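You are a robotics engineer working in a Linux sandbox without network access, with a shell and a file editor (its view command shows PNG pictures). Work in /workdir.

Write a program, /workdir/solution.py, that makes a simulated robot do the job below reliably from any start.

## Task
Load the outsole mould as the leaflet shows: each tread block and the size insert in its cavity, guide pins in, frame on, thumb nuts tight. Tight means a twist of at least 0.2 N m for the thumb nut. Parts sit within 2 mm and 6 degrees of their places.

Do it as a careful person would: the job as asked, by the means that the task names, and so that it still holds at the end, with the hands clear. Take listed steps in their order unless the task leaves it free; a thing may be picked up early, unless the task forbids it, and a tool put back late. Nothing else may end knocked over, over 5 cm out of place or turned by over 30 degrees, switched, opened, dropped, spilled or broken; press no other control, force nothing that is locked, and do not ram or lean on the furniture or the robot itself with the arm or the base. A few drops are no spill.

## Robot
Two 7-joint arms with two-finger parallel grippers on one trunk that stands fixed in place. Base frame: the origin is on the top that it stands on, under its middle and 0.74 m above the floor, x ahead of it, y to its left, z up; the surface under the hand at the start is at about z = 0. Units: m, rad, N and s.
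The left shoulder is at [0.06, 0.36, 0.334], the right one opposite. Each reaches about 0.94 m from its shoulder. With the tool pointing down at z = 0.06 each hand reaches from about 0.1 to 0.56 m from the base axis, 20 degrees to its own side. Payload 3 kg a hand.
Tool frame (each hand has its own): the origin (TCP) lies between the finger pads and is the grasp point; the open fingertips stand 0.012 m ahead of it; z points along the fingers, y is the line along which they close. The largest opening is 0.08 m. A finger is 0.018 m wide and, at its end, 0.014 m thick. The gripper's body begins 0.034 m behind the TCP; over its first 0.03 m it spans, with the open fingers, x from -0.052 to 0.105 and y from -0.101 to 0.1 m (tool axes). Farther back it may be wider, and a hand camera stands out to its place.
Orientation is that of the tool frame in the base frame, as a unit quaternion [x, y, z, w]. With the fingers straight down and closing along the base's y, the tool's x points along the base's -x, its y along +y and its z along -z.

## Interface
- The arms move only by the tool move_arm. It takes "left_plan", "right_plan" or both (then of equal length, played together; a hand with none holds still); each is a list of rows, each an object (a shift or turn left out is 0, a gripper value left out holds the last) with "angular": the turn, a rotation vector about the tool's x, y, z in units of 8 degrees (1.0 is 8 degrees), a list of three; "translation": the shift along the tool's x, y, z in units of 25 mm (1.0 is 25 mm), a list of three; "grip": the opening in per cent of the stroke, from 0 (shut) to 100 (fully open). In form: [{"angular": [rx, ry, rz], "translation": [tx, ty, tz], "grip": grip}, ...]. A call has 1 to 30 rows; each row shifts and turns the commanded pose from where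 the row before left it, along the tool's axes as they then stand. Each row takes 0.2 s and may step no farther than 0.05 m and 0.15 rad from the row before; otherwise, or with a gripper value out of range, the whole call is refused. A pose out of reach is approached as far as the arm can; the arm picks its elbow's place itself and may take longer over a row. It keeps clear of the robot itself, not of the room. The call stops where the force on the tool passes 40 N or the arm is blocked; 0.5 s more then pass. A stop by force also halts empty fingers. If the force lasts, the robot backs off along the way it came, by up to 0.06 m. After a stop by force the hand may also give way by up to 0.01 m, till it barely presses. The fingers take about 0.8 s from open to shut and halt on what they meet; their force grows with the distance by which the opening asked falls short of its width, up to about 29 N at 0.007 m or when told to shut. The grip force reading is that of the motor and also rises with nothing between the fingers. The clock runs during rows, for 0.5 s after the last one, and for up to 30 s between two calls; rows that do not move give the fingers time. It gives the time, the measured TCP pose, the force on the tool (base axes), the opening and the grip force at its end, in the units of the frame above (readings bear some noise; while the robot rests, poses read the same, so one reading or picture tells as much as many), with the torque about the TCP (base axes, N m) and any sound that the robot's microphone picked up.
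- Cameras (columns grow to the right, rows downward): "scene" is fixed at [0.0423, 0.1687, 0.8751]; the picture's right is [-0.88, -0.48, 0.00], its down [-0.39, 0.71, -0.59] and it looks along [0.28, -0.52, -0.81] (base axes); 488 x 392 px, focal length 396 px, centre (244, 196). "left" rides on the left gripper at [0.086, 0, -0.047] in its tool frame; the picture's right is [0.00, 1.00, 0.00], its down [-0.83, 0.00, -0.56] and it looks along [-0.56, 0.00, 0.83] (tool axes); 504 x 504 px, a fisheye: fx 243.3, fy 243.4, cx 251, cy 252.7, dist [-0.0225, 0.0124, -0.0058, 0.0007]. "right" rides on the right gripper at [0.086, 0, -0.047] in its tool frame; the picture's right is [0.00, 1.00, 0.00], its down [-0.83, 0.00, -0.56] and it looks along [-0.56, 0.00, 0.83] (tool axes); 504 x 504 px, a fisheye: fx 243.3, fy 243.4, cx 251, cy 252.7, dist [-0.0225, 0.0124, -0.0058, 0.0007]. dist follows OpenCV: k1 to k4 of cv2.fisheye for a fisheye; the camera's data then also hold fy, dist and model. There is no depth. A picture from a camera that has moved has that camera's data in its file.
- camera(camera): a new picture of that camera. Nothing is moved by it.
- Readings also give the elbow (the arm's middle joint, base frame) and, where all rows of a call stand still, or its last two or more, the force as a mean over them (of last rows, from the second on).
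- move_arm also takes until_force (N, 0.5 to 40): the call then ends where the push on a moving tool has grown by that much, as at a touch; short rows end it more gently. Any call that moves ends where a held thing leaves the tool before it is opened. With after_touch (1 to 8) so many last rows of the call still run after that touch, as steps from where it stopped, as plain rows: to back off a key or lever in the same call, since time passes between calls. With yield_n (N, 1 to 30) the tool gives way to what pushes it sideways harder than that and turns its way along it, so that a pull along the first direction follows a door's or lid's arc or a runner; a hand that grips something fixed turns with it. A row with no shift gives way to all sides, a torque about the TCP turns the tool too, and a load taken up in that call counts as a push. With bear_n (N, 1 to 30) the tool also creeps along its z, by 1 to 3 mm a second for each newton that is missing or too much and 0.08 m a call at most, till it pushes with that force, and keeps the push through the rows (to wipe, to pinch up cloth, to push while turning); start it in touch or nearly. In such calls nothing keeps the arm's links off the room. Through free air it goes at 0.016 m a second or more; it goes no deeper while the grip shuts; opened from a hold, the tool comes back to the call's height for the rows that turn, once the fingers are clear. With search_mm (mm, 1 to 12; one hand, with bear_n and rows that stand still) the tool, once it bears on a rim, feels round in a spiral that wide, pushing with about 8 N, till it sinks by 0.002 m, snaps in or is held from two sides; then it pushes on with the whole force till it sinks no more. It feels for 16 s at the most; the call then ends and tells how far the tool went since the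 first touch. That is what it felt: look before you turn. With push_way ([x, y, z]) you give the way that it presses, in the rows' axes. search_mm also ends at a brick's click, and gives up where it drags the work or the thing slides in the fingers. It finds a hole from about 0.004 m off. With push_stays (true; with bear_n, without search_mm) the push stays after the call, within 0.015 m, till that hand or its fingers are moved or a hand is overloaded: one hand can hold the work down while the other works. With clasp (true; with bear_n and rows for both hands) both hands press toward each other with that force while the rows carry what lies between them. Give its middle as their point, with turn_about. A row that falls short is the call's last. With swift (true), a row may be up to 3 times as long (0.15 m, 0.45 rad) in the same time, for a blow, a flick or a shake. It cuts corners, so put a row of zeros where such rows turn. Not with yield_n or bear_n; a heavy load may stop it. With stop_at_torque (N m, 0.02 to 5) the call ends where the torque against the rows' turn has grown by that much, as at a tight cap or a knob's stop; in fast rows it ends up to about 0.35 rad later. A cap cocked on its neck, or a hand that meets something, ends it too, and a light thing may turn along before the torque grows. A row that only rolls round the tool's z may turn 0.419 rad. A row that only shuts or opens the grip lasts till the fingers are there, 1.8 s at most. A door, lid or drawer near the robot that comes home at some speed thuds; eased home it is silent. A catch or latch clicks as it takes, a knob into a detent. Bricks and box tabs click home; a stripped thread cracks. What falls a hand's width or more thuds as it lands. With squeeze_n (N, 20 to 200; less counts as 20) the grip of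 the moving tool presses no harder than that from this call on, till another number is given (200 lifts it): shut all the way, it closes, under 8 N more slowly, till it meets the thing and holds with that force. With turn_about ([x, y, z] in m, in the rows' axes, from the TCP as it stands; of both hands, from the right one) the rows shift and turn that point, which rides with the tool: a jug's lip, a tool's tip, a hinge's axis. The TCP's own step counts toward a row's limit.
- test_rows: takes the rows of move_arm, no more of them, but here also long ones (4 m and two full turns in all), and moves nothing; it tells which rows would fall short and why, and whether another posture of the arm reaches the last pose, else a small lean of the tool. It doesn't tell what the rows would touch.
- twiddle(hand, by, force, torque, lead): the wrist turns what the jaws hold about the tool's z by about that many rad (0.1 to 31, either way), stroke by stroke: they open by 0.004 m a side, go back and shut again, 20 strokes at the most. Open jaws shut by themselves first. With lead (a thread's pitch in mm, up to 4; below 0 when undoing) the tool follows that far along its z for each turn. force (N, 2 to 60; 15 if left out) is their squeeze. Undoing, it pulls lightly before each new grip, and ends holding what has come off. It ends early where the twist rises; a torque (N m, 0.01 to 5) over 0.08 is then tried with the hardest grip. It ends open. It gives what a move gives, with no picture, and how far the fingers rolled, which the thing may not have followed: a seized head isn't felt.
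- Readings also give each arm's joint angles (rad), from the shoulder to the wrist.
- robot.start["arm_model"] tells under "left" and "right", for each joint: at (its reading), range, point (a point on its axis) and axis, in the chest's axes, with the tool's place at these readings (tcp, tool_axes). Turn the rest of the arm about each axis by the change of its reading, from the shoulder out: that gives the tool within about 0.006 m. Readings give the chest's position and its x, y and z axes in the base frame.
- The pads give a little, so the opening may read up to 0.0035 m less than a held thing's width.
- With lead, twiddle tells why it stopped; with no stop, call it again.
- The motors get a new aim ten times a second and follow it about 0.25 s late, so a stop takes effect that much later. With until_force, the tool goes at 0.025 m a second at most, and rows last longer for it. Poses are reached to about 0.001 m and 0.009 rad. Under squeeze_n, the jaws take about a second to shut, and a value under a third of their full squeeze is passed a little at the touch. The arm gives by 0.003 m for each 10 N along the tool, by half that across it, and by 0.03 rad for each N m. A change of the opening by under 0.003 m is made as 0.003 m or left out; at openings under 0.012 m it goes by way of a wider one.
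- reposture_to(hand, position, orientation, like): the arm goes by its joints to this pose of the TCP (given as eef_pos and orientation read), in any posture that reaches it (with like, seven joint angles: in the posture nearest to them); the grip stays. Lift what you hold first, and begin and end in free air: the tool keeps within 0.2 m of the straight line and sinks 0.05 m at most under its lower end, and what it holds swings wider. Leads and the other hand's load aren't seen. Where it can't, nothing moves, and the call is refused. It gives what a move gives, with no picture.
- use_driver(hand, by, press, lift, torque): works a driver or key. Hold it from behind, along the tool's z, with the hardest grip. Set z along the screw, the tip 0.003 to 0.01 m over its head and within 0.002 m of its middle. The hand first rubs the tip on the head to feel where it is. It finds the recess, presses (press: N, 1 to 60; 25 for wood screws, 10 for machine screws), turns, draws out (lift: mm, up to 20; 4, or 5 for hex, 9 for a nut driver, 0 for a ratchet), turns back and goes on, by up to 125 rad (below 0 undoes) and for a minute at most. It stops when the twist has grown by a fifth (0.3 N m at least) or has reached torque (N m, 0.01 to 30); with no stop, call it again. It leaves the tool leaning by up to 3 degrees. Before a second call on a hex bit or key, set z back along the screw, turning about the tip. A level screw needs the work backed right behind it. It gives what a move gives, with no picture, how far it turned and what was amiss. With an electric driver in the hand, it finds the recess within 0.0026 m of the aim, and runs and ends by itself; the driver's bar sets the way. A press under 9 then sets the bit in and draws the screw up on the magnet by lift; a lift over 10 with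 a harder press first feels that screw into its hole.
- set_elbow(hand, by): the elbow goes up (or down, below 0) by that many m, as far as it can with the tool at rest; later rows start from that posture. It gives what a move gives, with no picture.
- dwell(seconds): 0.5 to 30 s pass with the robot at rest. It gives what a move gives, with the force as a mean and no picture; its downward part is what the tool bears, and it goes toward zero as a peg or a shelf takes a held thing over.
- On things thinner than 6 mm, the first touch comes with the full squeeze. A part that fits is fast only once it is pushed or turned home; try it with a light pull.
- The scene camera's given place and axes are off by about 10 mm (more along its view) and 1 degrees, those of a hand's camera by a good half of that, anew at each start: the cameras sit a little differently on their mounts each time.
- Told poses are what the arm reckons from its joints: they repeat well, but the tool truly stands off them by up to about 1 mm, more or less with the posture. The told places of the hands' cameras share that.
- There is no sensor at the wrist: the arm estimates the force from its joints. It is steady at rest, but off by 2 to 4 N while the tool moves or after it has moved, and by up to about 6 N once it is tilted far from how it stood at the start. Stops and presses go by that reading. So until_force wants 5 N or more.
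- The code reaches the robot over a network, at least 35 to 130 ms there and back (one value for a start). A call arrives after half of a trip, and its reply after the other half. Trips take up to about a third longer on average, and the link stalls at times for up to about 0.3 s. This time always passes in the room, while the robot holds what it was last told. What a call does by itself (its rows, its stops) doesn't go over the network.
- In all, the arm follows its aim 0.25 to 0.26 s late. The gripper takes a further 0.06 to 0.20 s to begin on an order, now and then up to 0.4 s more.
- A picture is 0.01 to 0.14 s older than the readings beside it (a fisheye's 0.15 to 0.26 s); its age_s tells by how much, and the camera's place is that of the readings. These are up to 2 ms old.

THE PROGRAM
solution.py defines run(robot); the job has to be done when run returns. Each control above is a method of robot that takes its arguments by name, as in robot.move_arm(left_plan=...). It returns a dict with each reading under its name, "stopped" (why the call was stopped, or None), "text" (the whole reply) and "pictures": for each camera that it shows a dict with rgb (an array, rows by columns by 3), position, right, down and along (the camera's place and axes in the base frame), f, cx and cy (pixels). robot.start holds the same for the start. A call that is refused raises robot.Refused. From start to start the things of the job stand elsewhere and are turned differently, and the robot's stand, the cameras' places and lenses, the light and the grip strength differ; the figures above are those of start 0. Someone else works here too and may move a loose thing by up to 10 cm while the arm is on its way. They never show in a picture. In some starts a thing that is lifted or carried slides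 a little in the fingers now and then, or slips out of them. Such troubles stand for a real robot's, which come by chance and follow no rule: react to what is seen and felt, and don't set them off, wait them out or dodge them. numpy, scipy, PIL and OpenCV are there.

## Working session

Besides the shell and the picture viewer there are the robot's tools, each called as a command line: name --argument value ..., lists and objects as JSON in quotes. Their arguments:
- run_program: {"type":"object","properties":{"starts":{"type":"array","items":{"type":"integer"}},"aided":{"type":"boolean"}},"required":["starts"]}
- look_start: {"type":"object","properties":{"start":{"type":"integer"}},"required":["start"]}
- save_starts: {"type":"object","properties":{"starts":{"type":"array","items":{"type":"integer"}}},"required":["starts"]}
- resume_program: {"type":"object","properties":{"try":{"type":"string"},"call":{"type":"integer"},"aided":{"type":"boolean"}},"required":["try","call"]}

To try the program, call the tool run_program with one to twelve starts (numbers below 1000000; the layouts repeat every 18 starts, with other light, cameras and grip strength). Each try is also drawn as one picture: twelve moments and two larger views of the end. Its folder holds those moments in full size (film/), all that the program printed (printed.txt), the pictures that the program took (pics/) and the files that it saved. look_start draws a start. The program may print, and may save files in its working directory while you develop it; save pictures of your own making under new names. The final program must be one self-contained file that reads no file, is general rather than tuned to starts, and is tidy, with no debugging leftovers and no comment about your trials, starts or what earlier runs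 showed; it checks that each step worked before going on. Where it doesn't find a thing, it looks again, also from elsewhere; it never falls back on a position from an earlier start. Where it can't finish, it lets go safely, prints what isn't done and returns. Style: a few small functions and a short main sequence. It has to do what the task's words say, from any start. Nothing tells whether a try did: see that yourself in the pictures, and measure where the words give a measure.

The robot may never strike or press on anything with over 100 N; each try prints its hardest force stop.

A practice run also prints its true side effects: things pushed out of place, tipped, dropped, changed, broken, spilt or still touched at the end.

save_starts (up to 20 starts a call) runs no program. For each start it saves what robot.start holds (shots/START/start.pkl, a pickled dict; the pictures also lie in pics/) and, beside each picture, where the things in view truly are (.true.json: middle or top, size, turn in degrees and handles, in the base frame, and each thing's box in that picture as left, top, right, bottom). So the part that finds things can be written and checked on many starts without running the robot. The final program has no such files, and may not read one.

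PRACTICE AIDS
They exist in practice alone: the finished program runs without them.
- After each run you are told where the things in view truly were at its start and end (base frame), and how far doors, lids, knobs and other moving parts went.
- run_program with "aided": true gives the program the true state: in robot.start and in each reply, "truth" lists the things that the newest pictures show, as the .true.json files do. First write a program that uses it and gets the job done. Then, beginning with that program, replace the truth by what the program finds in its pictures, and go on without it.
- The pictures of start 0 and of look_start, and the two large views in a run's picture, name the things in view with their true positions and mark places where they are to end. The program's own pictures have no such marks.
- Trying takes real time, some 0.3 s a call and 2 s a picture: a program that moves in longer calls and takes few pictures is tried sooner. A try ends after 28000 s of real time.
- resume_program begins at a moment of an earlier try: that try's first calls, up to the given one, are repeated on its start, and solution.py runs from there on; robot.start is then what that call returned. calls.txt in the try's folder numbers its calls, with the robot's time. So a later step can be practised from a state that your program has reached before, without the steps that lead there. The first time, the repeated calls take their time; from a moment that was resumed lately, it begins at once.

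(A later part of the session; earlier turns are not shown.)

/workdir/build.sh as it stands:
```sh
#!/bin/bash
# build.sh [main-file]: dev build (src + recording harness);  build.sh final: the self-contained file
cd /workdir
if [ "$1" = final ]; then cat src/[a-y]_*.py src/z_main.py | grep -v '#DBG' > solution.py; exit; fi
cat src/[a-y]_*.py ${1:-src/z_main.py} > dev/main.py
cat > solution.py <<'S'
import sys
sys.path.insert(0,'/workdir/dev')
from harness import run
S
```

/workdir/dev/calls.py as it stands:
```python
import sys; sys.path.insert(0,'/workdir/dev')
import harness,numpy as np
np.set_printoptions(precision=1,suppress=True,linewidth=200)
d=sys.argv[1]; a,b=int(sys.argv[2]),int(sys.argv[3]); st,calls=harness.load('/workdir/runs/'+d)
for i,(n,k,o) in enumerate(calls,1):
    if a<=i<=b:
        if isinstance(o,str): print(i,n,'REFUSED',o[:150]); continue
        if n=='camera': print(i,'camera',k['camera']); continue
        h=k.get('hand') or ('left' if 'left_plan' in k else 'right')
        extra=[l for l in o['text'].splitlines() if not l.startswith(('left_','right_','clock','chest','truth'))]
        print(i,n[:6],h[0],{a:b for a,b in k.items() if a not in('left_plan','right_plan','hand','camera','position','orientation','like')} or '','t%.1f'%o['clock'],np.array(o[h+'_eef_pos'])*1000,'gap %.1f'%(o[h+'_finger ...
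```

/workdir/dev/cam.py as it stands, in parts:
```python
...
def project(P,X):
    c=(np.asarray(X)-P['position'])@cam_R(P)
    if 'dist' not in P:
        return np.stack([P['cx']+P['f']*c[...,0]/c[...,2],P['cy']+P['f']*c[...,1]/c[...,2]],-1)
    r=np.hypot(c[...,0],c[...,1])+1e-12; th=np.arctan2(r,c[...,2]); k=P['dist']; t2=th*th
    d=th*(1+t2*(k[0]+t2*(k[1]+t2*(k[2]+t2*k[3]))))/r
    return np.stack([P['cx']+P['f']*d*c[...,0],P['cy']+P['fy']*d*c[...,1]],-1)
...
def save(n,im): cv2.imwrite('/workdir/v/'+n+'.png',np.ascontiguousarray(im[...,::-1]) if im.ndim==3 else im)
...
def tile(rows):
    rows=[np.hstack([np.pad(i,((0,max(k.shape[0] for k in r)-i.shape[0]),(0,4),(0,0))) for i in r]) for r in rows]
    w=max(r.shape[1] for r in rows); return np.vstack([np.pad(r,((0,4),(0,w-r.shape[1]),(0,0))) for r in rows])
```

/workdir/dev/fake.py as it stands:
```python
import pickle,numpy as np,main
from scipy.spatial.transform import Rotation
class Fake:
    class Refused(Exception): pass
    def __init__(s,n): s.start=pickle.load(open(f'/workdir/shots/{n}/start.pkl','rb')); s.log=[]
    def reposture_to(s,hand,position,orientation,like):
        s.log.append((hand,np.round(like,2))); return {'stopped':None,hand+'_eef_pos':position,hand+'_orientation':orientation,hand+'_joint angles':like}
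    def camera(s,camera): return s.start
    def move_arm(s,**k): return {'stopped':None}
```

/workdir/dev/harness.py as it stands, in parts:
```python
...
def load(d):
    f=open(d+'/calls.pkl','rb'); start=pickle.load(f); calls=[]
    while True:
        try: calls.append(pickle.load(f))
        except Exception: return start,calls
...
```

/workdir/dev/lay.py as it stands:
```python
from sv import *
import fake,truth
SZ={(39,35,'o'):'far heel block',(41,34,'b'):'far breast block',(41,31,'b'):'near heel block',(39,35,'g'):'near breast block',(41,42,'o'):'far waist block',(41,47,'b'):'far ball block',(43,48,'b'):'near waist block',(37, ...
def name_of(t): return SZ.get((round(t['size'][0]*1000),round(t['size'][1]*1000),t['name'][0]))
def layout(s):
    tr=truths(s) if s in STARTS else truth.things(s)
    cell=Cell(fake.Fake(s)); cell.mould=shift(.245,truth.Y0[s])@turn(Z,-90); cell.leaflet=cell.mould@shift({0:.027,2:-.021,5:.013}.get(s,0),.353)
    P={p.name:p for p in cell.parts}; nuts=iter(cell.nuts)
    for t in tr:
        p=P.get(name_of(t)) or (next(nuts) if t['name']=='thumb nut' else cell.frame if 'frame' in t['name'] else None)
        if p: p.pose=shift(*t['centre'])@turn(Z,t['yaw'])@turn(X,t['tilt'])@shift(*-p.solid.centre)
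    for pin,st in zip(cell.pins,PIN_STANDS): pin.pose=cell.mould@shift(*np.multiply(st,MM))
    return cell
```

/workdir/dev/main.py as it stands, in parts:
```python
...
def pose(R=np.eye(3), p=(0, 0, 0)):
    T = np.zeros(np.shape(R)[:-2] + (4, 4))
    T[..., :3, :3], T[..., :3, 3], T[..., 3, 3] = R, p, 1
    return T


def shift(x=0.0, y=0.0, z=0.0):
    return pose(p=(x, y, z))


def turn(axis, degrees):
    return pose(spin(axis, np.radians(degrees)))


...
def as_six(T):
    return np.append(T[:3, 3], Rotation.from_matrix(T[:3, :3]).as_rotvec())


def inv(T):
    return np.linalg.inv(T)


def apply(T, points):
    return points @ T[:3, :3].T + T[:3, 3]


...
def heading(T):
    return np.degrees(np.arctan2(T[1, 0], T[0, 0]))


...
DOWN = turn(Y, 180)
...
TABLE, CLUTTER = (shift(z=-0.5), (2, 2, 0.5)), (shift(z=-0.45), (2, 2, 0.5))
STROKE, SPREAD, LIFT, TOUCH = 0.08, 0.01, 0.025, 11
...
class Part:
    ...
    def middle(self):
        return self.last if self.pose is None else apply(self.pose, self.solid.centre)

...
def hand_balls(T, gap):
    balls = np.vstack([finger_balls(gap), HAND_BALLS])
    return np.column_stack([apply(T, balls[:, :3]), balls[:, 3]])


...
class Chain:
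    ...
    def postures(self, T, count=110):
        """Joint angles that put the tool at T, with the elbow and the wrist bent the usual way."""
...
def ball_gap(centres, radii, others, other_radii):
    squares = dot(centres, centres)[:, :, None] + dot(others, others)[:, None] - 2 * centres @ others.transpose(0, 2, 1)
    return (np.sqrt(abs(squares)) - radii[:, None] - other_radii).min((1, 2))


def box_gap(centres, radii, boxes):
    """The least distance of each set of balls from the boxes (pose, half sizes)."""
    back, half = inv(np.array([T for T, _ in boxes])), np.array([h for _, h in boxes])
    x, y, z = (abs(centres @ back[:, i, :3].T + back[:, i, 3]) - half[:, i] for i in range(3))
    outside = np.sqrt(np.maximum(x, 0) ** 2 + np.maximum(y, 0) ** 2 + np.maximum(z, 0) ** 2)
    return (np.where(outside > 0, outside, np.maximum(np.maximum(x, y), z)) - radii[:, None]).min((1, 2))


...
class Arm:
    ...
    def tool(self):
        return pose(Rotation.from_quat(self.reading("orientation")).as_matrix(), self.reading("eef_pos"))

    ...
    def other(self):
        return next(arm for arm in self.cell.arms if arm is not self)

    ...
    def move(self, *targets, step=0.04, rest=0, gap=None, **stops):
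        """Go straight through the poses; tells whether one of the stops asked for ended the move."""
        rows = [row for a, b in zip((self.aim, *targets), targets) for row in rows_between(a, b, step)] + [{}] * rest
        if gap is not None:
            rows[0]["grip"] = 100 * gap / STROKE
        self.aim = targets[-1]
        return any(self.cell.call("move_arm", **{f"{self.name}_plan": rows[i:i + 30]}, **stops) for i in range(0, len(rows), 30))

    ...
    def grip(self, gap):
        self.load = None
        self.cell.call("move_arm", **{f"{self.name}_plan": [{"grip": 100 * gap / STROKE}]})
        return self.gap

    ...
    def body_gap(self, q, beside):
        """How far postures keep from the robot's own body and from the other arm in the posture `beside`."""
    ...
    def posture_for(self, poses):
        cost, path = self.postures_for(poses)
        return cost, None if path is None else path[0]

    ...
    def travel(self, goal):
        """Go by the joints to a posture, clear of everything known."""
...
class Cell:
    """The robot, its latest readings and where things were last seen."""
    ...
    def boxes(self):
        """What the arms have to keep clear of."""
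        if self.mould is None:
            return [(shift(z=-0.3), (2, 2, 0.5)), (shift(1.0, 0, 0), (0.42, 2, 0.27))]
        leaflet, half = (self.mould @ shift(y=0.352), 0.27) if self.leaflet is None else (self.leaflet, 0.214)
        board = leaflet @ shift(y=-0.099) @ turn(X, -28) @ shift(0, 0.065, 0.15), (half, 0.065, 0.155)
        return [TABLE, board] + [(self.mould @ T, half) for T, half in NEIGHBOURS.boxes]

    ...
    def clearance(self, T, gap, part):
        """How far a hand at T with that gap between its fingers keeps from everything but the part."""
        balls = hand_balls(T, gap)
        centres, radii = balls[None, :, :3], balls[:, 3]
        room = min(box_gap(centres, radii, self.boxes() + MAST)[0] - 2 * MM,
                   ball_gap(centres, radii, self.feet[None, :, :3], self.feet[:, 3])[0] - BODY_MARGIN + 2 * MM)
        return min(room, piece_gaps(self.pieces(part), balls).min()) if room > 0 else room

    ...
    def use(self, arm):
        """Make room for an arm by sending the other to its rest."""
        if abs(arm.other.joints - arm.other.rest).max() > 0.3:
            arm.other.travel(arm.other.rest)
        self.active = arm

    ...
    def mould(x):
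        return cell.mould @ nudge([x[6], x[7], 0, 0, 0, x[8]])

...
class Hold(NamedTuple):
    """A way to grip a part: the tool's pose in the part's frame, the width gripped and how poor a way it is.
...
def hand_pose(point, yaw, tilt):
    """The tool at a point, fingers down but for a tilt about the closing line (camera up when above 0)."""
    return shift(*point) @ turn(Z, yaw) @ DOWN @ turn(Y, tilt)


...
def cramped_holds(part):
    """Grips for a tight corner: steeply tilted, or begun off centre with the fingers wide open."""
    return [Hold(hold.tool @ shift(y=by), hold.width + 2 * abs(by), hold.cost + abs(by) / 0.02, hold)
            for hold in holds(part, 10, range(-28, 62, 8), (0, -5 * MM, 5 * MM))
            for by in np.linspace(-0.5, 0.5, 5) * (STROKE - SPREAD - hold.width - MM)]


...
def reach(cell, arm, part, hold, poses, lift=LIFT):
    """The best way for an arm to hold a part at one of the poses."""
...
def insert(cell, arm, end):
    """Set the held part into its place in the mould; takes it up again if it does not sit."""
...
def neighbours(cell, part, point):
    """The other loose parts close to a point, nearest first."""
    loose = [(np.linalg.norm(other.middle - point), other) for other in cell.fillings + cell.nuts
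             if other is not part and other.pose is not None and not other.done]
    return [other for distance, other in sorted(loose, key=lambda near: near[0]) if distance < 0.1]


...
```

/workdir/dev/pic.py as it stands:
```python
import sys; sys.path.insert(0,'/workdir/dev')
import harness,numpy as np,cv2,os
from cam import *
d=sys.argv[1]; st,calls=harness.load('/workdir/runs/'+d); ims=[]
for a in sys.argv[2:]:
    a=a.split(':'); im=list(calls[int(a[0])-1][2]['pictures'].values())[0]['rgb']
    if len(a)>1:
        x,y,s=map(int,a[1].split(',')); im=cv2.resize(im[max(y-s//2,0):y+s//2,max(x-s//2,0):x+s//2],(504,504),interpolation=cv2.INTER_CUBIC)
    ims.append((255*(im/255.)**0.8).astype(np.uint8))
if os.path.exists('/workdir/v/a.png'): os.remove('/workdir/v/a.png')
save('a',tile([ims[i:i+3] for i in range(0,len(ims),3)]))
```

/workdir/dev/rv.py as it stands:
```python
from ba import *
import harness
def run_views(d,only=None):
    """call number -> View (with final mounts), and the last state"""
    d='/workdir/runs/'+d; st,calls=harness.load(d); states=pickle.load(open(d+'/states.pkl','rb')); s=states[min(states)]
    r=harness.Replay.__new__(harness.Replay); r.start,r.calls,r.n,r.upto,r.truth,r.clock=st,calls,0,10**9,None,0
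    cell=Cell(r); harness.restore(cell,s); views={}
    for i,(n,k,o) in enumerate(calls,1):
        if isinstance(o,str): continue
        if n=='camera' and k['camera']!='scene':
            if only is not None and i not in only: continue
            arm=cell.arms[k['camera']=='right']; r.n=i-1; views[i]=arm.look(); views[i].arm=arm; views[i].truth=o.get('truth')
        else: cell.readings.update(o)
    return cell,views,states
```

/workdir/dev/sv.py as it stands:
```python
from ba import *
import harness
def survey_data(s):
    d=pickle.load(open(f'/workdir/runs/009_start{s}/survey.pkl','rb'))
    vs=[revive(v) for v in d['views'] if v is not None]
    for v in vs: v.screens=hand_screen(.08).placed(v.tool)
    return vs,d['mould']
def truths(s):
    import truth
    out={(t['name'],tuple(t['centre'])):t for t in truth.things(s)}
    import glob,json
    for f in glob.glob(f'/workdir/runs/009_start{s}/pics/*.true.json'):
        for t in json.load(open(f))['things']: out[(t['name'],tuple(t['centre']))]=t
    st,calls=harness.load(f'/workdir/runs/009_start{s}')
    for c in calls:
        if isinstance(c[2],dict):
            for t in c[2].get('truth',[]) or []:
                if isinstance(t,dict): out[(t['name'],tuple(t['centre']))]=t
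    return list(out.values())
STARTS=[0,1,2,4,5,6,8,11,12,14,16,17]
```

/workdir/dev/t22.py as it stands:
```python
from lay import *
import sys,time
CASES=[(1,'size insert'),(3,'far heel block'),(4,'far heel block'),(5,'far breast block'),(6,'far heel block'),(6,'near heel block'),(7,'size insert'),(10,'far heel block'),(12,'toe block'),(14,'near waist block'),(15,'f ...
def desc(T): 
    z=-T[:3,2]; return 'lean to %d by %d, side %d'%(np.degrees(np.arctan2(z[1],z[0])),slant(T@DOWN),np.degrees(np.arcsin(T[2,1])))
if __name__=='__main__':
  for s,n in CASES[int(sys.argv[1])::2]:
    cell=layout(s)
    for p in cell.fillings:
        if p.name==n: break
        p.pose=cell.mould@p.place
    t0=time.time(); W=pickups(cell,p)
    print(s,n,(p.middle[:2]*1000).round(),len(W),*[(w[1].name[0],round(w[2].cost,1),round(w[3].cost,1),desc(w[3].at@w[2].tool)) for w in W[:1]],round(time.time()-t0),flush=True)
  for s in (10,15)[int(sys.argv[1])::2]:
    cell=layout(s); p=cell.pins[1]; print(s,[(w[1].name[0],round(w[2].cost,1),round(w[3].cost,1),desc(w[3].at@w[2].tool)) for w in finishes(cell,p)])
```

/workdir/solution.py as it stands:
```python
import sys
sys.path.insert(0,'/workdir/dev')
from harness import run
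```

```bash
cd /workdir && grep -l test_rows dev/*.py | head; python - <<'E'
import sys,glob; sys.path.insert(0,'dev')
import harness,collections,re
seen=collections.Counter()
for d in sorted(glob.glob('runs/0*'))[:60]:
    try: st,calls=harness.load(d)
    except Exception: continue
    for n,k,o in calls:
        if n=='test_rows' and not isinstance(o,str): seen[(d,re.sub(r'[-\d.]+','#',o['text'])[:420])]+=1
for k,v in list(seen.items())[:10]: print(v,k)
E
```

```text
dev/m_oracle.py
16 ('runs/012_start3', 'right hand would fall short: row # (row #: the arm would meet the other arm; short by # m and # rad; no clear posture reaches the last pose from here)')
2 ('runs/012_start3', 'right hand would fall short: row #, # (row #: joint #, # at its end (# is at the shoulder); short by # m and # rad; no clear posture reaches the last pose from here)')
32 ('runs/012_start3', "right hand would fall short: row # (row #: the arm would meet the robot's body; short by # m and # rad; no clear posture reaches the last pose from here)")
11 ('runs/012_start3', "right hand would fall short: row #, # (row #: the arm would meet the robot's body; short by # m and # rad; no clear posture reaches the last pose from here)")
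5 ('runs/012_start3', "right hand would fall short: row # (row #: the arm would meet the robot's body; short by # m and # rad; no clear posture reaches the last pose from here; it does with the tool turned by [#, #, #] rad about the base axes)")
1 ('runs/012_start3', "right hand would fall short: row # (row #: the arm would meet the robot's body; short by # m and # rad; another posture of the arm reaches the last pose)")
1 ('runs/012_start3', 'right hand would fall short: row #, # (row #: joint # at its end (# is at the shoulder); short by # m and # rad; no clear posture reaches the last pose from here; it does with the tool turned by [#, #, #] rad about the base axes)')
2 ('runs/012_start3', 'right hand would fall short: row #, # (row #: the arm would meet the other arm; short by # m and # rad; no clear posture reaches the last pose from here)')
1 ('runs/012_start3', 'right hand would fall short: row #, # (row #: the arm would meet the other arm; short by # m and # rad; no clear posture reaches the last pose from here; it does with the tool turned by [#, #, #] rad about the base axes)')
3 ('runs/012_start3', 'every row is in reach')
```

```bash
cd /workdir && cat dev/m_oracle.py; python - <<'E'
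import sys,glob; sys.path.insert(0,'dev')
import harness
st,calls=harness.load('runs/012_start3')
print([o['text'] for n,k,o in calls if n=='test_rows' and not isinstance(o,str)][:3])
print([ (k,list(o)) for n,k,o in calls if n=='test_rows' and not isinstance(o,str)][:1])
E
```

```text
def run(robot):
    import pickle
    cell=Cell(robot); L,R=cell.arms; rng=np.random.default_rng(int(abs(robot.start['right_eef_pos'][0])*1e4)+int(robot.start['pictures']['scene']['rgb'].sum())%1000)
    for arm in cell.arms: arm.move(shift(-0.06, 0, max(0.36 - arm.aim[2, 3], 0)) @ arm.aim)
    S=[]
    def one(arm,*Ts):
        rows=[]; a=arm.aim
        for b in Ts:
            six=as_six(inv(a)@b); rows.append({"angular":(six[3:]/np.radians(8)).tolist(),"translation":(six[:3]/0.025).tolist()}); a=b
        S.append((arm.name,arm.joints,arm.other.joints,Ts,robot.test_rows(**{arm.name+'_plan':rows})['text']))
    for arm in (R,L):
        cell.use(arm); s=arm.chain.side
        for yaw0 in (0,120,240):
            c,q=arm.posture_for([hand_pose((0.3,0,0.27),yaw0,0)])
            if q is None: continue
            arm.travel(q)
            for k in range(24):
                yaw=yaw0+rng.uniform(-50,50); tilt=rng.choice([0,0,20,45,-20]); z=rng.choice([0.023,0.06,0.1])
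                if k%2: c=np.zeros(3); a=rng.uniform(-1.2,1.2); r=0.27
                else: c=arm.other.chain.foot; a=s*rng.uniform(0.6,1.5); r=0.3
                d=np.array([np.cos(a),np.sin(a),0])
                one(arm,hand_pose(c+r*d+z*Z,yaw,tilt),hand_pose(c+0.05*d+z*Z,yaw,tilt))
    pickle.dump(S,open('oracle.pkl','wb'))
['right hand would fall short: row 2 (row 2: the arm would meet the other arm; short by 0.092 m and 0.0 rad; no clear posture reaches the last pose from here)', 'right hand would fall short: row 1, 2 (row 1: joint 2, 4 at its end (1 is at the shoulder); short by 0.165 m and 0.262 rad; no clear posture reaches the last pose from here)', 'right hand would fall short: row 2 (row 2: the arm would meet the other arm; short by 0.208 m and 0.0 rad; no clear posture reaches the last pose from here)']
[({'right_plan': [{'angular': [-0.46204979814957803, 2.471351599920128, 2.6204146199033715], 'translation': [0.793320547334373, 6.248839532262041, 6.799983878585569]}, {'angular': [4.9127805851574285e-17, -7.316877441084976e-17, 2.49164150317441e-16], 'translation': [8.736632861346662, 3.682342409860795, 3.1798743092421446]}]}, ['stopped', 'text', 'right hand would fall short', 'pictures'])]
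```

```bash
cd /workdir && cat > dev/m_oracle2.py <<'E'

def run(robot):
    import pickle,re
    cell=Cell(robot); L,R=cell.arms
    for arm in cell.arms: arm.move(shift(-0.06, 0, max(0.36 - arm.aim[2, 3], 0)) @ arm.aim)
    cell.boxes=lambda:[TABLE,(shift(1.0, 0, 0.0), (0.42, 2, 0.27))]
    cell.use(R); arm=R; S=[]
    for gap in (0.02,):
      arm.grip(gap)
      for az in (-55,0,60,104):
        d=apply(turn(Z,az),X)
        for name,O in (('t30',turn(Y,30)@turn(Z,180)@DOWN),('t50',turn(Y,50)@turn(Z,180)@DOWN),('t15',turn(Y,15)@turn(Z,180)@DOWN),('t-25',turn(Y,25)@DOWN),('side30',turn(Y,30)@turn(Z,90)@DOWN),('side30b',turn(Y,30)@turn(Z,-90)@DOWN)):
            at=lambda r,z: shift(*(arm.chain.foot+r*d+z*Z))@turn(Z,az)@O
            Ts=[at(.19,.14),at(.19,.025),at(.16,.025)]
            c,q=arm.posture_for(Ts[:2])
            if q is None: print(az,name,'no posture'); continue
            try: arm.travel(q)
            except Trouble as t: print(az,name,t); continue
            rows=[]; a=arm.aim
            for b in (Ts[1],at(.06,.025)):
                six=as_six(inv(a)@b); rows.append({"angular":(six[3:]/np.radians(8)).tolist(),"translation":(six[:3]/0.025).tolist()}); a=b
            text=robot.test_rows(right_plan=rows)['text']
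            m=re.search(r'short by ([\d.]+) m',text); r=.06+float(m.group(1)) if m else 0
            b=hand_balls(at(r,.025),gap); feet=cell.feet
            g=lambda b: ball_gap(b[None,:,:3],b[:,3],feet[None,:,:3],feet[:,3])[0]*1000
            print(az,name,'r %.0f fingers %.0f hand %.0f'%(r*1000,g(b[:18]),g(b[18:])),text[28:130])
E
./build.sh dev/m_oracle2.py
```

```text
(no output)
```

run_program --starts '[3]'

```text
start 3: the program ran to its end; ended at 25 s after 13 calls; force stops 3, the hardest at 54 N; side effects: none; picture: runs/023_start3/film.png
truly, at the start (base frame, m): orange tread block middle [0.223, -0.336, 0.01], turned 74.0 degrees; black tread block middle [0.382, -0.385, 0.01], turned -30.0 degrees; grey tread block middle [0.038, -0.126, 0.01], turned 64.0 degrees; grey tread block middle [0.583, -0.388, 0.01], turned -84.0 degrees; black tread block middle [0.129, -0.128, 0.01], turned -106.0 degrees; black tread block middle [0.383, 0.187, 0.01], turned -22.0 degrees; orange tread block middle [0.531, 0.289, 0.01], turned -13.0 degrees; grey tread block middle [0.134, -0.239, 0.01], turned 31.0 degrees; black tread block middle [0.118, 0.063, 0.01], turned -108.0 degrees; black tread block middle [0.294, 0.158, 0.01], turned 159.0 degrees; orange tread block middle [0.622, -0.305, 0.01], turned -176.0 degrees; brass size insert middle [0.211, 0.184, 0.008], turned 13.0 degrees; blue mould frame middle [0.413, -0.048, 0.016], turned -91.0 degrees; guide pin middle [0.468, 0.242, 0.027], turned 90.0 degrees; guide pin middle [0.468, -0.342, 0.027], turned 90.0 degrees; thumb nut middle [0.157, 0.205, 0.009], turned 169.0 degrees
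truly, at the end (base frame, m): orange tread block middle [0.223, -0.336, 0.01], turned 74.0 degrees; black tread block middle [0.382, -0.385, 0.01], turned -30.0 degrees; grey tread block middle [0.038, -0.126, 0.01], turned 64.0 degrees; grey tread block middle [0.583, -0.388, 0.01], turned -84.0 degrees; black tread block middle [0.129, -0.128, 0.01], turned -106.0 degrees; black tread block middle [0.383, 0.187, 0.01], turned -22.0 degrees; orange tread block middle [0.531, 0.289, 0.01], turned -13.0 degrees; grey tread block middle [0.134, -0.239, 0.01], turned 31.0 degrees; black tread block middle [0.118, 0.063, 0.01], turned -108.0 degrees; black tread block middle [0.294, 0.158, 0.01], turned 159.0 degrees; orange tread block middle [0.622, -0.305, 0.01], turned -176.0 degrees; brass size insert middle [0.211, 0.184, 0.008], turned 13.0 degrees; blue mould frame middle [0.413, -0.048, 0.016], turned -91.0 degrees; guide pin middle [0.468, 0.242, 0.027], turned 90.0 degrees; guide pin middle [0.468, -0.342, 0.027], turned 90.0 degrees; thumb nut middle [0.157, 0.205, 0.009], turned 169.0 degrees
104 side30 no posture
104 side30b no posture
 real 27 s, in calls 25 s
```

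```bash
cd /workdir && cat runs/023_start3/log.txt | cut -c1-200
```

```text
-55 t30 no posture
-55 t50 no posture
-55 t15 no posture
-55 t-25 stopped (right hand): the force on the tool passed its limit at 54 N (the readings are from after the stop); the commanded pose is now the measured one
-55 side30 stopped (right hand): the force on the tool passed its limit at 40 N (the readings are from after the stop); the commanded pose is now the measured one
-55 side30b stopped (right hand): the force on the tool passed its limit at 48 N (the readings are from after the stop); the commanded pose is now the measured one
0 t30 no posture
0 t50 no posture
0 t15 no posture
0 t-25 no posture
0 side30 no posture
0 side30b no posture
60 t30 no posture
60 t50 no posture
60 t15 no posture
60 t-25 r 175 fingers 86 hand 30  row 2 (row 2: the arm would meet the robot's body; short by 0.115 m and 0.0 rad; no clear posture rea
60 side30 no posture
60 side30b no posture
104 t30 no posture
104 t50 no posture
104 t15 no posture
104 t-25 no posture
104 side30 no posture
104 side30b no posture
```

```bash
cd /workdir && ./build.sh && cd dev && cat > t48.py <<'E'
from lay import *
from t22 import desc
import main,pickle
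main.BODY_MARGIN=0.012
out=[]
rng=np.random.default_rng(0)
for s,n in [(4,'far heel block'),(6,'far heel block'),(15,'far front block')]:
    cell=layout(s)
    for p in cell.fillings:
        if p.name==n: break
        p.pose=cell.mould@p.place; p.done=True
    for o in neighbours(cell,p,p.middle): o.pose=None
    arm=cell.arms[1]; found=[]
    for h in cramped_holds(p):
        T=p.pose@h.tool
        if cell.clearance(T,h.width+SPREAD,p)<.0005: continue
        c,q=arm.posture_for([T])
        if q is None: continue
        b=hand_balls(T,h.width+SPREAD); feet=cell.feet
        g=lambda b: ball_gap(b[None,:,:3],b[:,3],feet[None,:,:3],feet[:,3])[0]*1000
        found.append((s,T,q,g(b[:18]),g(b[18:]),(arm.body_gap(q[None],arm.other.rest)[0]+.012)*1000,h.width,desc(T)))
    print(s,len(found))
    found.sort(key=lambda f:-min(f[3:6]))
    pick=[found[i] for i in np.unique(np.linspace(0,len(found)-1,14).astype(int))]+[f for f in found if f[4]>36 and f[5]>36][:40:5]
    for f in pick: print('  ',np.round(f[3:6]),round(f[6]*1000),f[7])
    out+=pick
pickle.dump(out,open('cands.pkl','wb'))
E
OMP_NUM_THREADS=1 python t48.py
```

```text
4 0Traceback (most recent call last):
  File "/workdir/dev/t48.py", line 24, in <module>
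    pick=[found[i] for i in np.unique(np.linspace(0,len(found)-1,14).astype(int))]+[f for f in found if f[4]>36 and f[5]>36][:40:5]
          ~~~~~^^^
IndexError: list index out of range
```

```bash
cd /workdir/dev && cat > t49.py <<'E'
from lay import *
from t22 import desc
import time,main
def body_hold(p,yaw,tilt,aside):
    pts=p.solid.points[abs(p.solid.points[:,2]-.010)<1e-4][:,:2]@turn(Z,yaw)[:2,:2]
    y=pts[abs(pts[:,0]-aside)<.009,1]
    if len(y)<3: return None
    dip = 5 * MM * np.cos(np.radians(tilt)) + 9 * MM * np.sin(np.radians(abs(tilt)))
    T = turn(Z, yaw) @ hand_pose((aside,(y.min()+y.max())/2, .0015 + dip), 0, tilt) @ shift(z=-7 * MM)
    return Hold(T,np.ptp(y),0)
for s,n in [(4,'far heel block'),(6,'far heel block'),(15,'far front block')]:
    cell=layout(s)
    for p in cell.fillings:
        if p.name==n: break
        p.pose=cell.mould@p.place; p.done=True
    for o in neighbours(cell,p,p.middle): o.pose=None
    print(s,n,(p.middle[:2]*1000).round())
    for A in (0.006,0.012,0.016):
        t0=time.time(); found=[]; stage=[0,0]
        for yaw,tilt,aside in itertools.product(range(0,360,8),range(-34,70,6),(-A,A)):
          h=body_hold(p,yaw,tilt,aside)
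          if h is None or h.width>.069: continue
          for by in np.linspace(-.5,.5,3)*(.069-h.width):
            T=p.pose@h.tool@shift(y=by)
            w=h.width+2*abs(by)+SPREAD
            room=cell.clearance(T,w,p)
            if room<.0005: continue
            stage[0]+=1
            for arm in cell.arms:
                if np.isfinite(arm.posture_for([T])[0]):
                    stage[1]+=1
                    b=reach(cell,arm,p,Hold(inv(p.pose)@T,w-SPREAD,0),[p.pose])
                    found.append((b.cost,arm.name,yaw,tilt,aside,round(by*1e3),round(h.width*1e3),round(room*1e3,1),desc(T)))
        print('  aside',A,stage,sum(np.isfinite(f[0]) for f in found),round(time.time()-t0))
        for f in sorted(found)[:4]: print('      ',round(f[0],1),*f[1:])
E
OMP_NUM_THREADS=1 python t49.py
```

```text
4 far heel block [ 147. -493.]
  aside 0.006 [2, 2] 0 3
       inf right 240 20 0.006 17 34 0.6 lean to -87 by 19, side 0
       inf right 240 26 -0.006 19 31 0.8 lean to -87 by 25, side 0
  aside 0.012 [2, 1] 0 2
       inf right 320 26 0.012 0 42 0.8 lean to -7 by 25, side 0
  aside 0.016 [4, 0] 0 2
6 far heel block [  31. -240.]
  aside 0.006 [5, 0] 0 3
  aside 0.012 [24, 7] 7 2
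       1.6 right 112 50 0.012 0 39 1.1 lean to 71 by 49, side 0
       1.8 left 304 -22 -0.012 13 42 0.7 lean to 83 by 21, side 0
       1.8 right 112 44 0.012 15 39 1.2 lean to 71 by 43, side 0
       1.8 left 296 -22 -0.012 0 40 0.7 lean to 75 by 21, side 0
  aside 0.016 [35, 7] 7 3
       1.6 right 112 44 0.016 18 34 1.2 lean to 71 by 43, side 0
       1.6 right 112 50 0.016 0 34 1.1 lean to 71 by 49, side 0
       1.8 left 288 -22 -0.016 0 35 0.7 lean to 66 by 21, side 0
       1.8 left 304 -22 -0.016 19 30 0.7 lean to 83 by 21, side 0
15 far front block [ 129. -460.]
  aside 0.006 [9, 0] 0 5
  aside 0.012 [26, 5] 2 5
       1.6 right 256 44 0.012 18 33 1.2 lean to -86 by 43, side 0
       1.7 right 312 50 0.012 13 43 1.1 lean to -30 by 49, side 0
       inf right 320 44 0.012 -13 43 0.7 lean to -22 by 43, side 0
       inf right 320 50 0.012 -13 43 0.9 lean to -22 by 49, side 0
  aside 0.016 [39, 15] 9 4
       1.3 right 328 50 0.016 0 33 1.1 lean to -14 by 49, side 0
       1.8 right 256 44 0.016 18 32 1.2 lean to -86 by 43, side 0
       2.1 right 248 38 0.016 18 33 1.1 lean to -94 by 37, side 0
       2.1 right 312 44 0.016 0 39 1.2 lean to -30 by 43, side 0
```

```bash
cd /workdir/dev && sed -i 's/\.0015 + dip/.003 + dip/; s/b=reach(cell,arm,p,Hold(inv(p.pose)@T,w-SPREAD,0),\[p.pose\])/b=reach(cell,arm,p,Hold(inv(p.pose)@T,w-SPREAD,0),[p.pose]); b2=reach(cell,arm,p,Hold(inv(p.pose)@T,w-SPREAD,0),[p.pose],0.004)/; s/found.append((b.cost,/found.append((min(b.cost,b2.cost+1),round(b.cost,1),round(b2.cost,1),/' t49.py && OMP_NUM_THREADS=1 python t49.py
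```

```text
4 far heel block [ 147. -493.]
  aside 0.006 [24, 2] 0 2
       inf inf inf right 240 20 0.006 17 34 2.0 lean to -87 by 19, side 0
       inf inf inf right 240 26 -0.006 19 31 1.2 lean to -87 by 25, side 0
  aside 0.012 [20, 2] 0 2
       inf inf inf right 136 -28 -0.012 -13 43 1.1 lean to -11 by 28, side 0
       inf inf inf right 320 26 0.012 0 42 2.3 lean to -7 by 25, side 0
  aside 0.016 [18, 0] 0 2
6 far heel block [  31. -240.]
  aside 0.006 [8, 0] 0 2
  aside 0.012 [35, 8] 8 2
       1.2 1.2 1.5 left 296 -22 -0.012 0 40 2.2 lean to 75 by 21, side 0
       1.3 1.3 inf left 312 -22 -0.012 14 41 2.2 lean to 90 by 21, side 0
       1.4 1.4 inf left 296 -22 -0.012 -14 40 2.2 lean to 75 by 21, side 0
       1.5 1.5 1.4 right 112 50 0.012 0 39 1.2 lean to 71 by 49, side 0
  aside 0.016 [55, 15] 15 2
       1.2 1.2 1.2 left 288 -22 -0.016 0 35 2.0 lean to 66 by 21, side 0
       1.2 1.2 1.2 right 112 50 0.016 0 34 2.6 lean to 71 by 49, side 0
       1.3 1.3 1.3 left 296 -22 -0.016 0 35 2.2 lean to 75 by 21, side 0
       1.3 1.3 inf left 312 -22 -0.016 0 30 2.2 lean to 90 by 21, side 0
15 far front block [ 129. -460.]
  aside 0.006 [26, 0] 0 2
  aside 0.012 [47, 6] 3 2
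       1.4 1.4 inf right 312 50 0.012 13 43 2.6 lean to -30 by 49, side 0
       1.5 1.5 inf right 256 44 0.012 18 33 2.1 lean to -86 by 43, side 0
       3.7 inf 2.7 right 128 -28 -0.012 14 42 1.6 lean to -34 by 28, side 0
       inf inf inf right 136 -28 -0.012 13 44 1.6 lean to -26 by 28, side 0
  aside 0.016 [75, 18] 11 2
       1.3 1.3 1.2 right 328 50 0.016 0 33 1.2 lean to -14 by 49, side 0
       1.4 1.4 inf right 256 44 0.016 18 32 2.7 lean to -86 by 43, side 0
       1.7 1.7 1.6 right 312 44 0.016 0 39 2.7 lean to -30 by 43, side 0
       1.8 1.8 1.8 right 320 38 0.016 -17 35 2.6 lean to -22 by 37, side 0
```

```bash
cd /workdir/dev && cat > t50.py <<'E'
exec(open('t49.py').read().split("for s,n in")[0])
cell=layout(4); p=cell.fillings[1]
for o in neighbours(cell,p,p.middle): o.pose=None
arm=cell.arms[1]
print('lean az | tilt: room/posture(spare)')
for sg in (1,-1):
  for az in range(-130,50,10):
    row=[]
    for t in ((10,20,28,36,44,52,60) if sg>0 else (10,20,28,34)):
        yaw=az-heading(p.pose)+(0 if sg>0 else 180)
        best=None
        for aside in (0,.008,.014):
          h=body_hold(p,yaw,sg*t,sg*aside)
          for by in np.linspace(-.5,.5,3)*(.069-h.width):
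            T=p.pose@h.tool@shift(y=by); w=h.width+2*abs(by)+SPREAD
            b=hand_balls(T,w); room=box_gap(b[None,:,:3],b[:,3],cell.boxes()[1:])[0]
            ok=len(arm.chain.postures(T))>0; ok2=np.isfinite(arm.posture_for([T])[0])
            k=(ok,room,ok2)
            if best is None or k>best: best=k
        row.append('%4.0f%s'%(best[1]*1e3,'*' if best[2] else '+' if best[0] else ' '))
    print(sg,'%4d'%az,desc(T)[:14],*row)
E
OMP_NUM_THREADS=1 python t50.py; cd ..; ls shots/4/pics
```

```text
lean az | tilt: room/posture(spare)
1 -130 lean to -130 b   11     1   -27+  -22+  -23+  -30+  -40+
1 -120 lean to -119 b    5    -7   -23+  -20+  -25+  -30+  -40+
1 -110 lean to -110 b    1   -30+  -24+  -27+  -32+  -32+  -46+
1 -100 lean to -99 by   -2   -16+  -21+  -29+  -33+  -46+  -56+
1  -90 lean to -90 by    4     1+   -4+  -15+  -34+  -50+  -63+
1  -80 lean to -80 by   12    -3+   -5+  -12+  -29+  -44+  -57+
1  -70 lean to -70 by    7   -12+  -16+  -23+  -29+  -35+  -47+
1  -60 lean to -59 by   -2   -20+  -25+  -32+  -38+  -43+  -45+
1  -50 lean to -50 by  -11   -25+  -28+  -34+  -38+  -41+  -44+
1  -40 lean to -40 by  -20   -29+  -29+  -34+  -45+  -55+  -54+
1  -30 lean to -29 by  -23   -28+  -24+  -23+  -28+  -36+  -43+
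1  -20 lean to -19 by  -23   -20+   -8+   -4+  -10+  -15+  -19+
1  -10 lean to -9 by    -9   -11+    3+   -1+   -4+  -13+  -21+
1    0 lean to 0 by 5    4     7    -3+   -7+  -17+  -19+  -19+
1   10 lean to 9 by 5   12     8   -18+   -6+   -6+   -6+   -5+
1   20 lean to 20 by    11     5     3   -11+    4+    4+    5+
1   30 lean to 29 by    12     9    10   -17+   12+   15+   18+
1   40 lean to 40 by    10    12    16    20    11+   28+   31+
-1 -130 lean to -130 b   -6    -8   -27+  -28+
-1 -120 lean to -120 b  -21   -22+  -24+  -21+
-1 -110 lean to -110 b  -23   -30+  -25+  -23+
-1 -100 lean to -100 b  -18   -19+  -22+  -21+
-1  -90 lean to -90 by   -1   -13+  -17+  -17+
-1  -80 lean to -80 by    7    -8+   -5+  -10+
-1  -70 lean to -70 by    1   -12+  -16+  -22+
-1  -60 lean to -60 by  -11   -22+  -25+  -31+
-1  -50 lean to -50 by  -21   -34+  -32+  -33+
-1  -40 lean to -40 by  -20   -29+  -29+  -32+
-1  -30 lean to -30 by  -23   -28+  -24+  -24+
-1  -20 lean to -19 by  -23   -20+   -8+   -3+
-1  -10 lean to -10 by   -9    -0     3+    1+
-1    0 lean to 0 by 3    4     7    -3+   -4+
-1   10 lean to 10 by    12     8   -18+   -6+
-1   20 lean to 19 by    11     5     3   -12+
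-1   30 lean to 30 by    12     9    10   -18+
-1   40 lean to 39 by    11    12    16    19 
000_left.json
000_left.png
000_left.true.json
000_right.json
000_right.png
000_right.true.json
000_scene.json
000_scene.png
000_scene.true.json
```

```bash
cd /workdir && python dev/calls.py 020_start4 20 100 0 | grep -B1 camera | cut -c1-60 | grep -v "^--" | paste - - | cut -c1-90
```

```text
20 repost l  t36.8 [ 161.5 -183.3  113.9] gap 79.9 F [0.  0.	21 camera left
23 repost l  t41.7 [244.6 -95.7 136.5] gap 79.9 F [-1.4 -0.7	24 camera left
25 repost l  t44.2 [445.1  47.3 181.4] gap 79.9 F [-2.  -0.9	26 camera left
27 repost l  t46.4 [185.5  44.7 206.9] gap 79.9 F [-0.4 -0.5	28 camera left
29 repost l  t49.3 [ 190.7 -149.6  206.4] gap 79.9 F [ 0.6  	30 camera left
31 repost l  t52.8 [ 432.1 -116.2  206.6] gap 79.9 F [-0.4 -	32 camera left
33 repost l  t54.6 [ 289.2 -339.8  180.8] gap 79.9 F [ 0.9 -	34 camera left
35 repost l  t61.5 [ 445.5 -345.1  180.3] gap 79.9 F [-0.2 -	36 camera left
37 repost l  t75.1 [ 455.5 -319.3   91.7] gap 79.9 F [ 0.5 -	38 camera left
40 repost l  t81.7 [ 453.9 -320.3   91.7] gap 79.9 F [ 0.2 -	41 camera left
43 repost l  t86.4 [ 469.8 -318.9   96.4] gap 79.9 F [ 0.7 -	44 camera left
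46 repost l  t92.6 [429.2 -80.8  92.1] gap 79.9 F [ 0.7 -0.4	47 camera left
48 repost l  t95.8 [415.8 -83.4  91.4] gap 79.9 F [ 0.1  0.3	49 camera left
50 repost l  t98.7 [414.2 -90.9  97.1] gap 79.9 F [ 1.1  0.9	51 camera left
53 repost l  t107.9 [524.4 172.6  95.1] gap 79.9 F [-0.7  1.	54 camera left
60 repost l  t118.5 [ 241.6 -120.   108.7] gap 21.4 F [ 1.9 	61 camera left
73 repost r  t138.3 [ 225.5 -420.8   84. ] gap 79.9 F [ 1.3 	74 camera right
95 repost r  t197.4 [ 302.7 -423.2  152.9] gap 0.0 F [-1.3 -	96 camera right
```

```bash
cd /workdir && python dev/pic.py 020_start4 74 96 34 74:330,230,200 96:250,250,300 34:380,250,200
```

```text
(no output)
```

View /workdir/v/a.png

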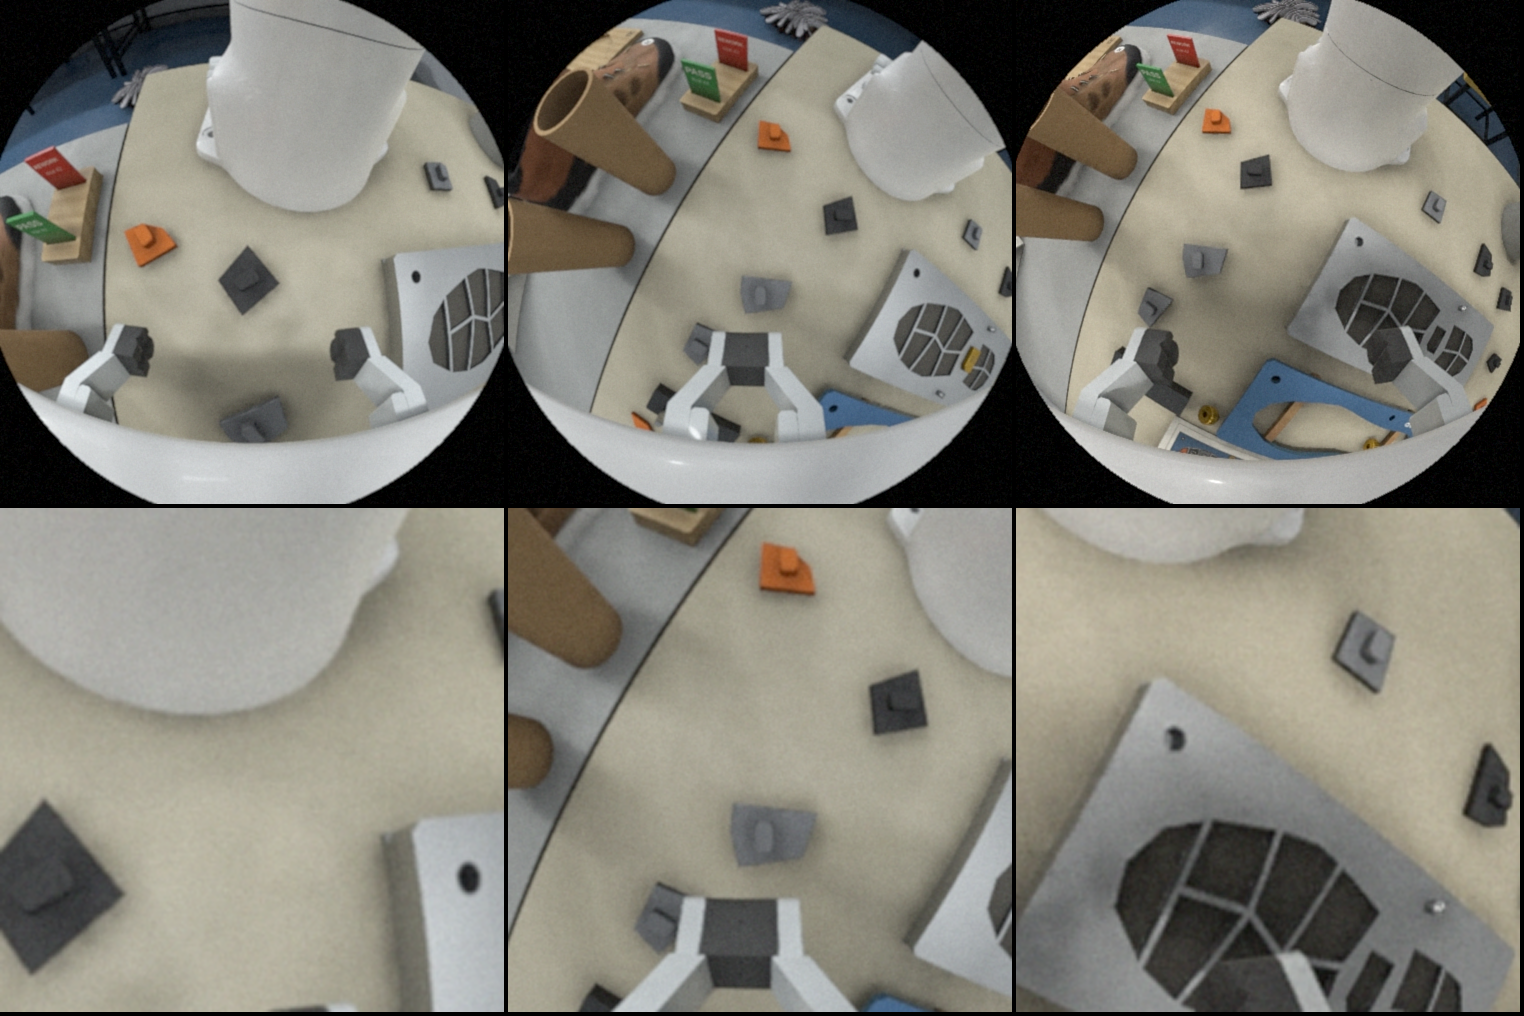

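```bash
cd /workdir/dev && cat > t51.py <<'E'
from rv import *
from cam import tile,save
cell,views,states=run_views('020_start4',(74,96,34,36))
ims=[]
for n in (74,96,34):
    v=views[n]; c=v.project(apply(cell.mould,np.array([.43,-.135,.04]))); k=4; h=63
    x0,y0=int(max(c[0]-h,0)),int(max(c[1]-h,0))
    im=cv2.resize(v.rgb[y0:y0+2*h,x0:x0+2*h],None,fx=k,fy=k,interpolation=cv2.INTER_CUBIC).clip(0,255).astype(np.uint8)
    for T,half in NEIGHBOURS.boxes[1:3]:
        for a in itertools.product((-1,1),repeat=3):
            for i in range(3):
                if a[i]<0:
                    b=list(a); b[i]=1
                    P=apply(cell.mould@T,np.linspace(np.array(a)*half,np.array(b)*half,10)); P[:,2]=P[:,2].clip(0)
                    cv2.polylines(im,[((v.project(P)-(x0,y0)+.5)*k).astype(np.int32)],False,(255,255,0),1)
    ims.append(im)
save('a',tile([ims]))
E
rm -f ../v/a.png; OMP_NUM_THREADS=1 python t51.py; python - <<'E'
import json,glob
names={}
for f in glob.glob('/workdir/shots/*/pics/*.true.json'):
    for t in json.load(open(f))['things']: names.setdefault(t['name'],[]).append((int(f.split('/')[3]),t))
import sys; sys.path.insert(0,'/workdir/dev'); import truth
print(list(names))
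for n in names:
    if 'tag' in n or 'card' in n or 'holder' in n:
        for s,t in names[n][:12]: print(n,s,round(-(t['centre'][1]-truth.Y0[s])*1000),round((t['centre'][0]-.245)*1000),t['size'],t['yaw'],t['foot_top_z'])
E
```

```text
['orange tread block', 'black tread block', 'grey tread block', 'brass size insert', 'blue mould frame', 'guide pin', 'thumb nut', 'leaflet', 'thumb screw', 'card tube', 'left instep block']
card tube 13 433 90 [0.048, 0.046, 0.16] 90.0 [0.0, 0.16]
card tube 13 433 90 [0.048, 0.046, 0.16] 90.0 [0.0, 0.16]
card tube 13 433 90 [0.048, 0.046, 0.16] 90.0 [0.0, 0.16]
```

View /workdir/v/a.png

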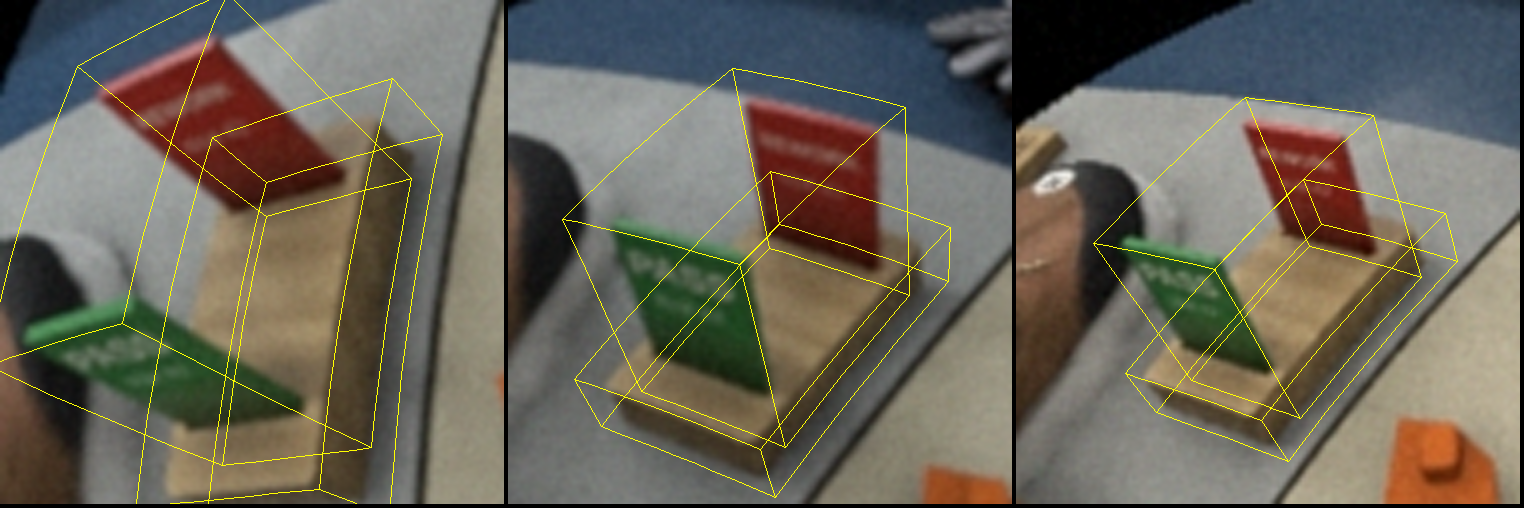

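```bash
cd /workdir/dev && cat > t52.py <<'E'
from rv import *
cell,views,states=run_views('020_start4',(74,96,34,36))
pts={'red near':[(218,40),(372,127),(329,130)],'red far':[(100,95),(242,102),(227,124)],'green near':[(132,297),(230,250),(197,258)],'green far':[(26,332),(107,220),(107,240)],
 'holder near v-':[(378,115),(406,240),(396,222)],'holder near v+':[(320,492),(254,445),(254,415)]}
for name,px in pts.items():
    def f(x):
        r=[]
        for n,p in zip((74,96,34),px):
            v=views[n]; c=v.project(apply(cell.mould,np.array([.43,-.135,.04]))); x0,y0=int(max(c[0]-63,0)),int(max(c[1]-63,0))
            r+=list(v.project(apply(cell.mould,x))-(np.array(p)/4-.5+(x0,y0)))
        return r
    s=least_squares(f,[.43,-.135,.06],x_scale=.01); print(name,(s.x*1000).round(),np.abs(s.fun).max().round(1))
E
OMP_NUM_THREADS=1 python t52.py
```

```text
red near [ 409. -163.   76.] 1.6
red far [ 445. -158.   78.] 2.1
green near [ 413. -108.   74.] 1.9
green far [ 448. -106.   77.] 2.2
holder near v- [ 409. -180.   17.] 1.9
holder near v+ [397. -84.  27.] 1.7
```

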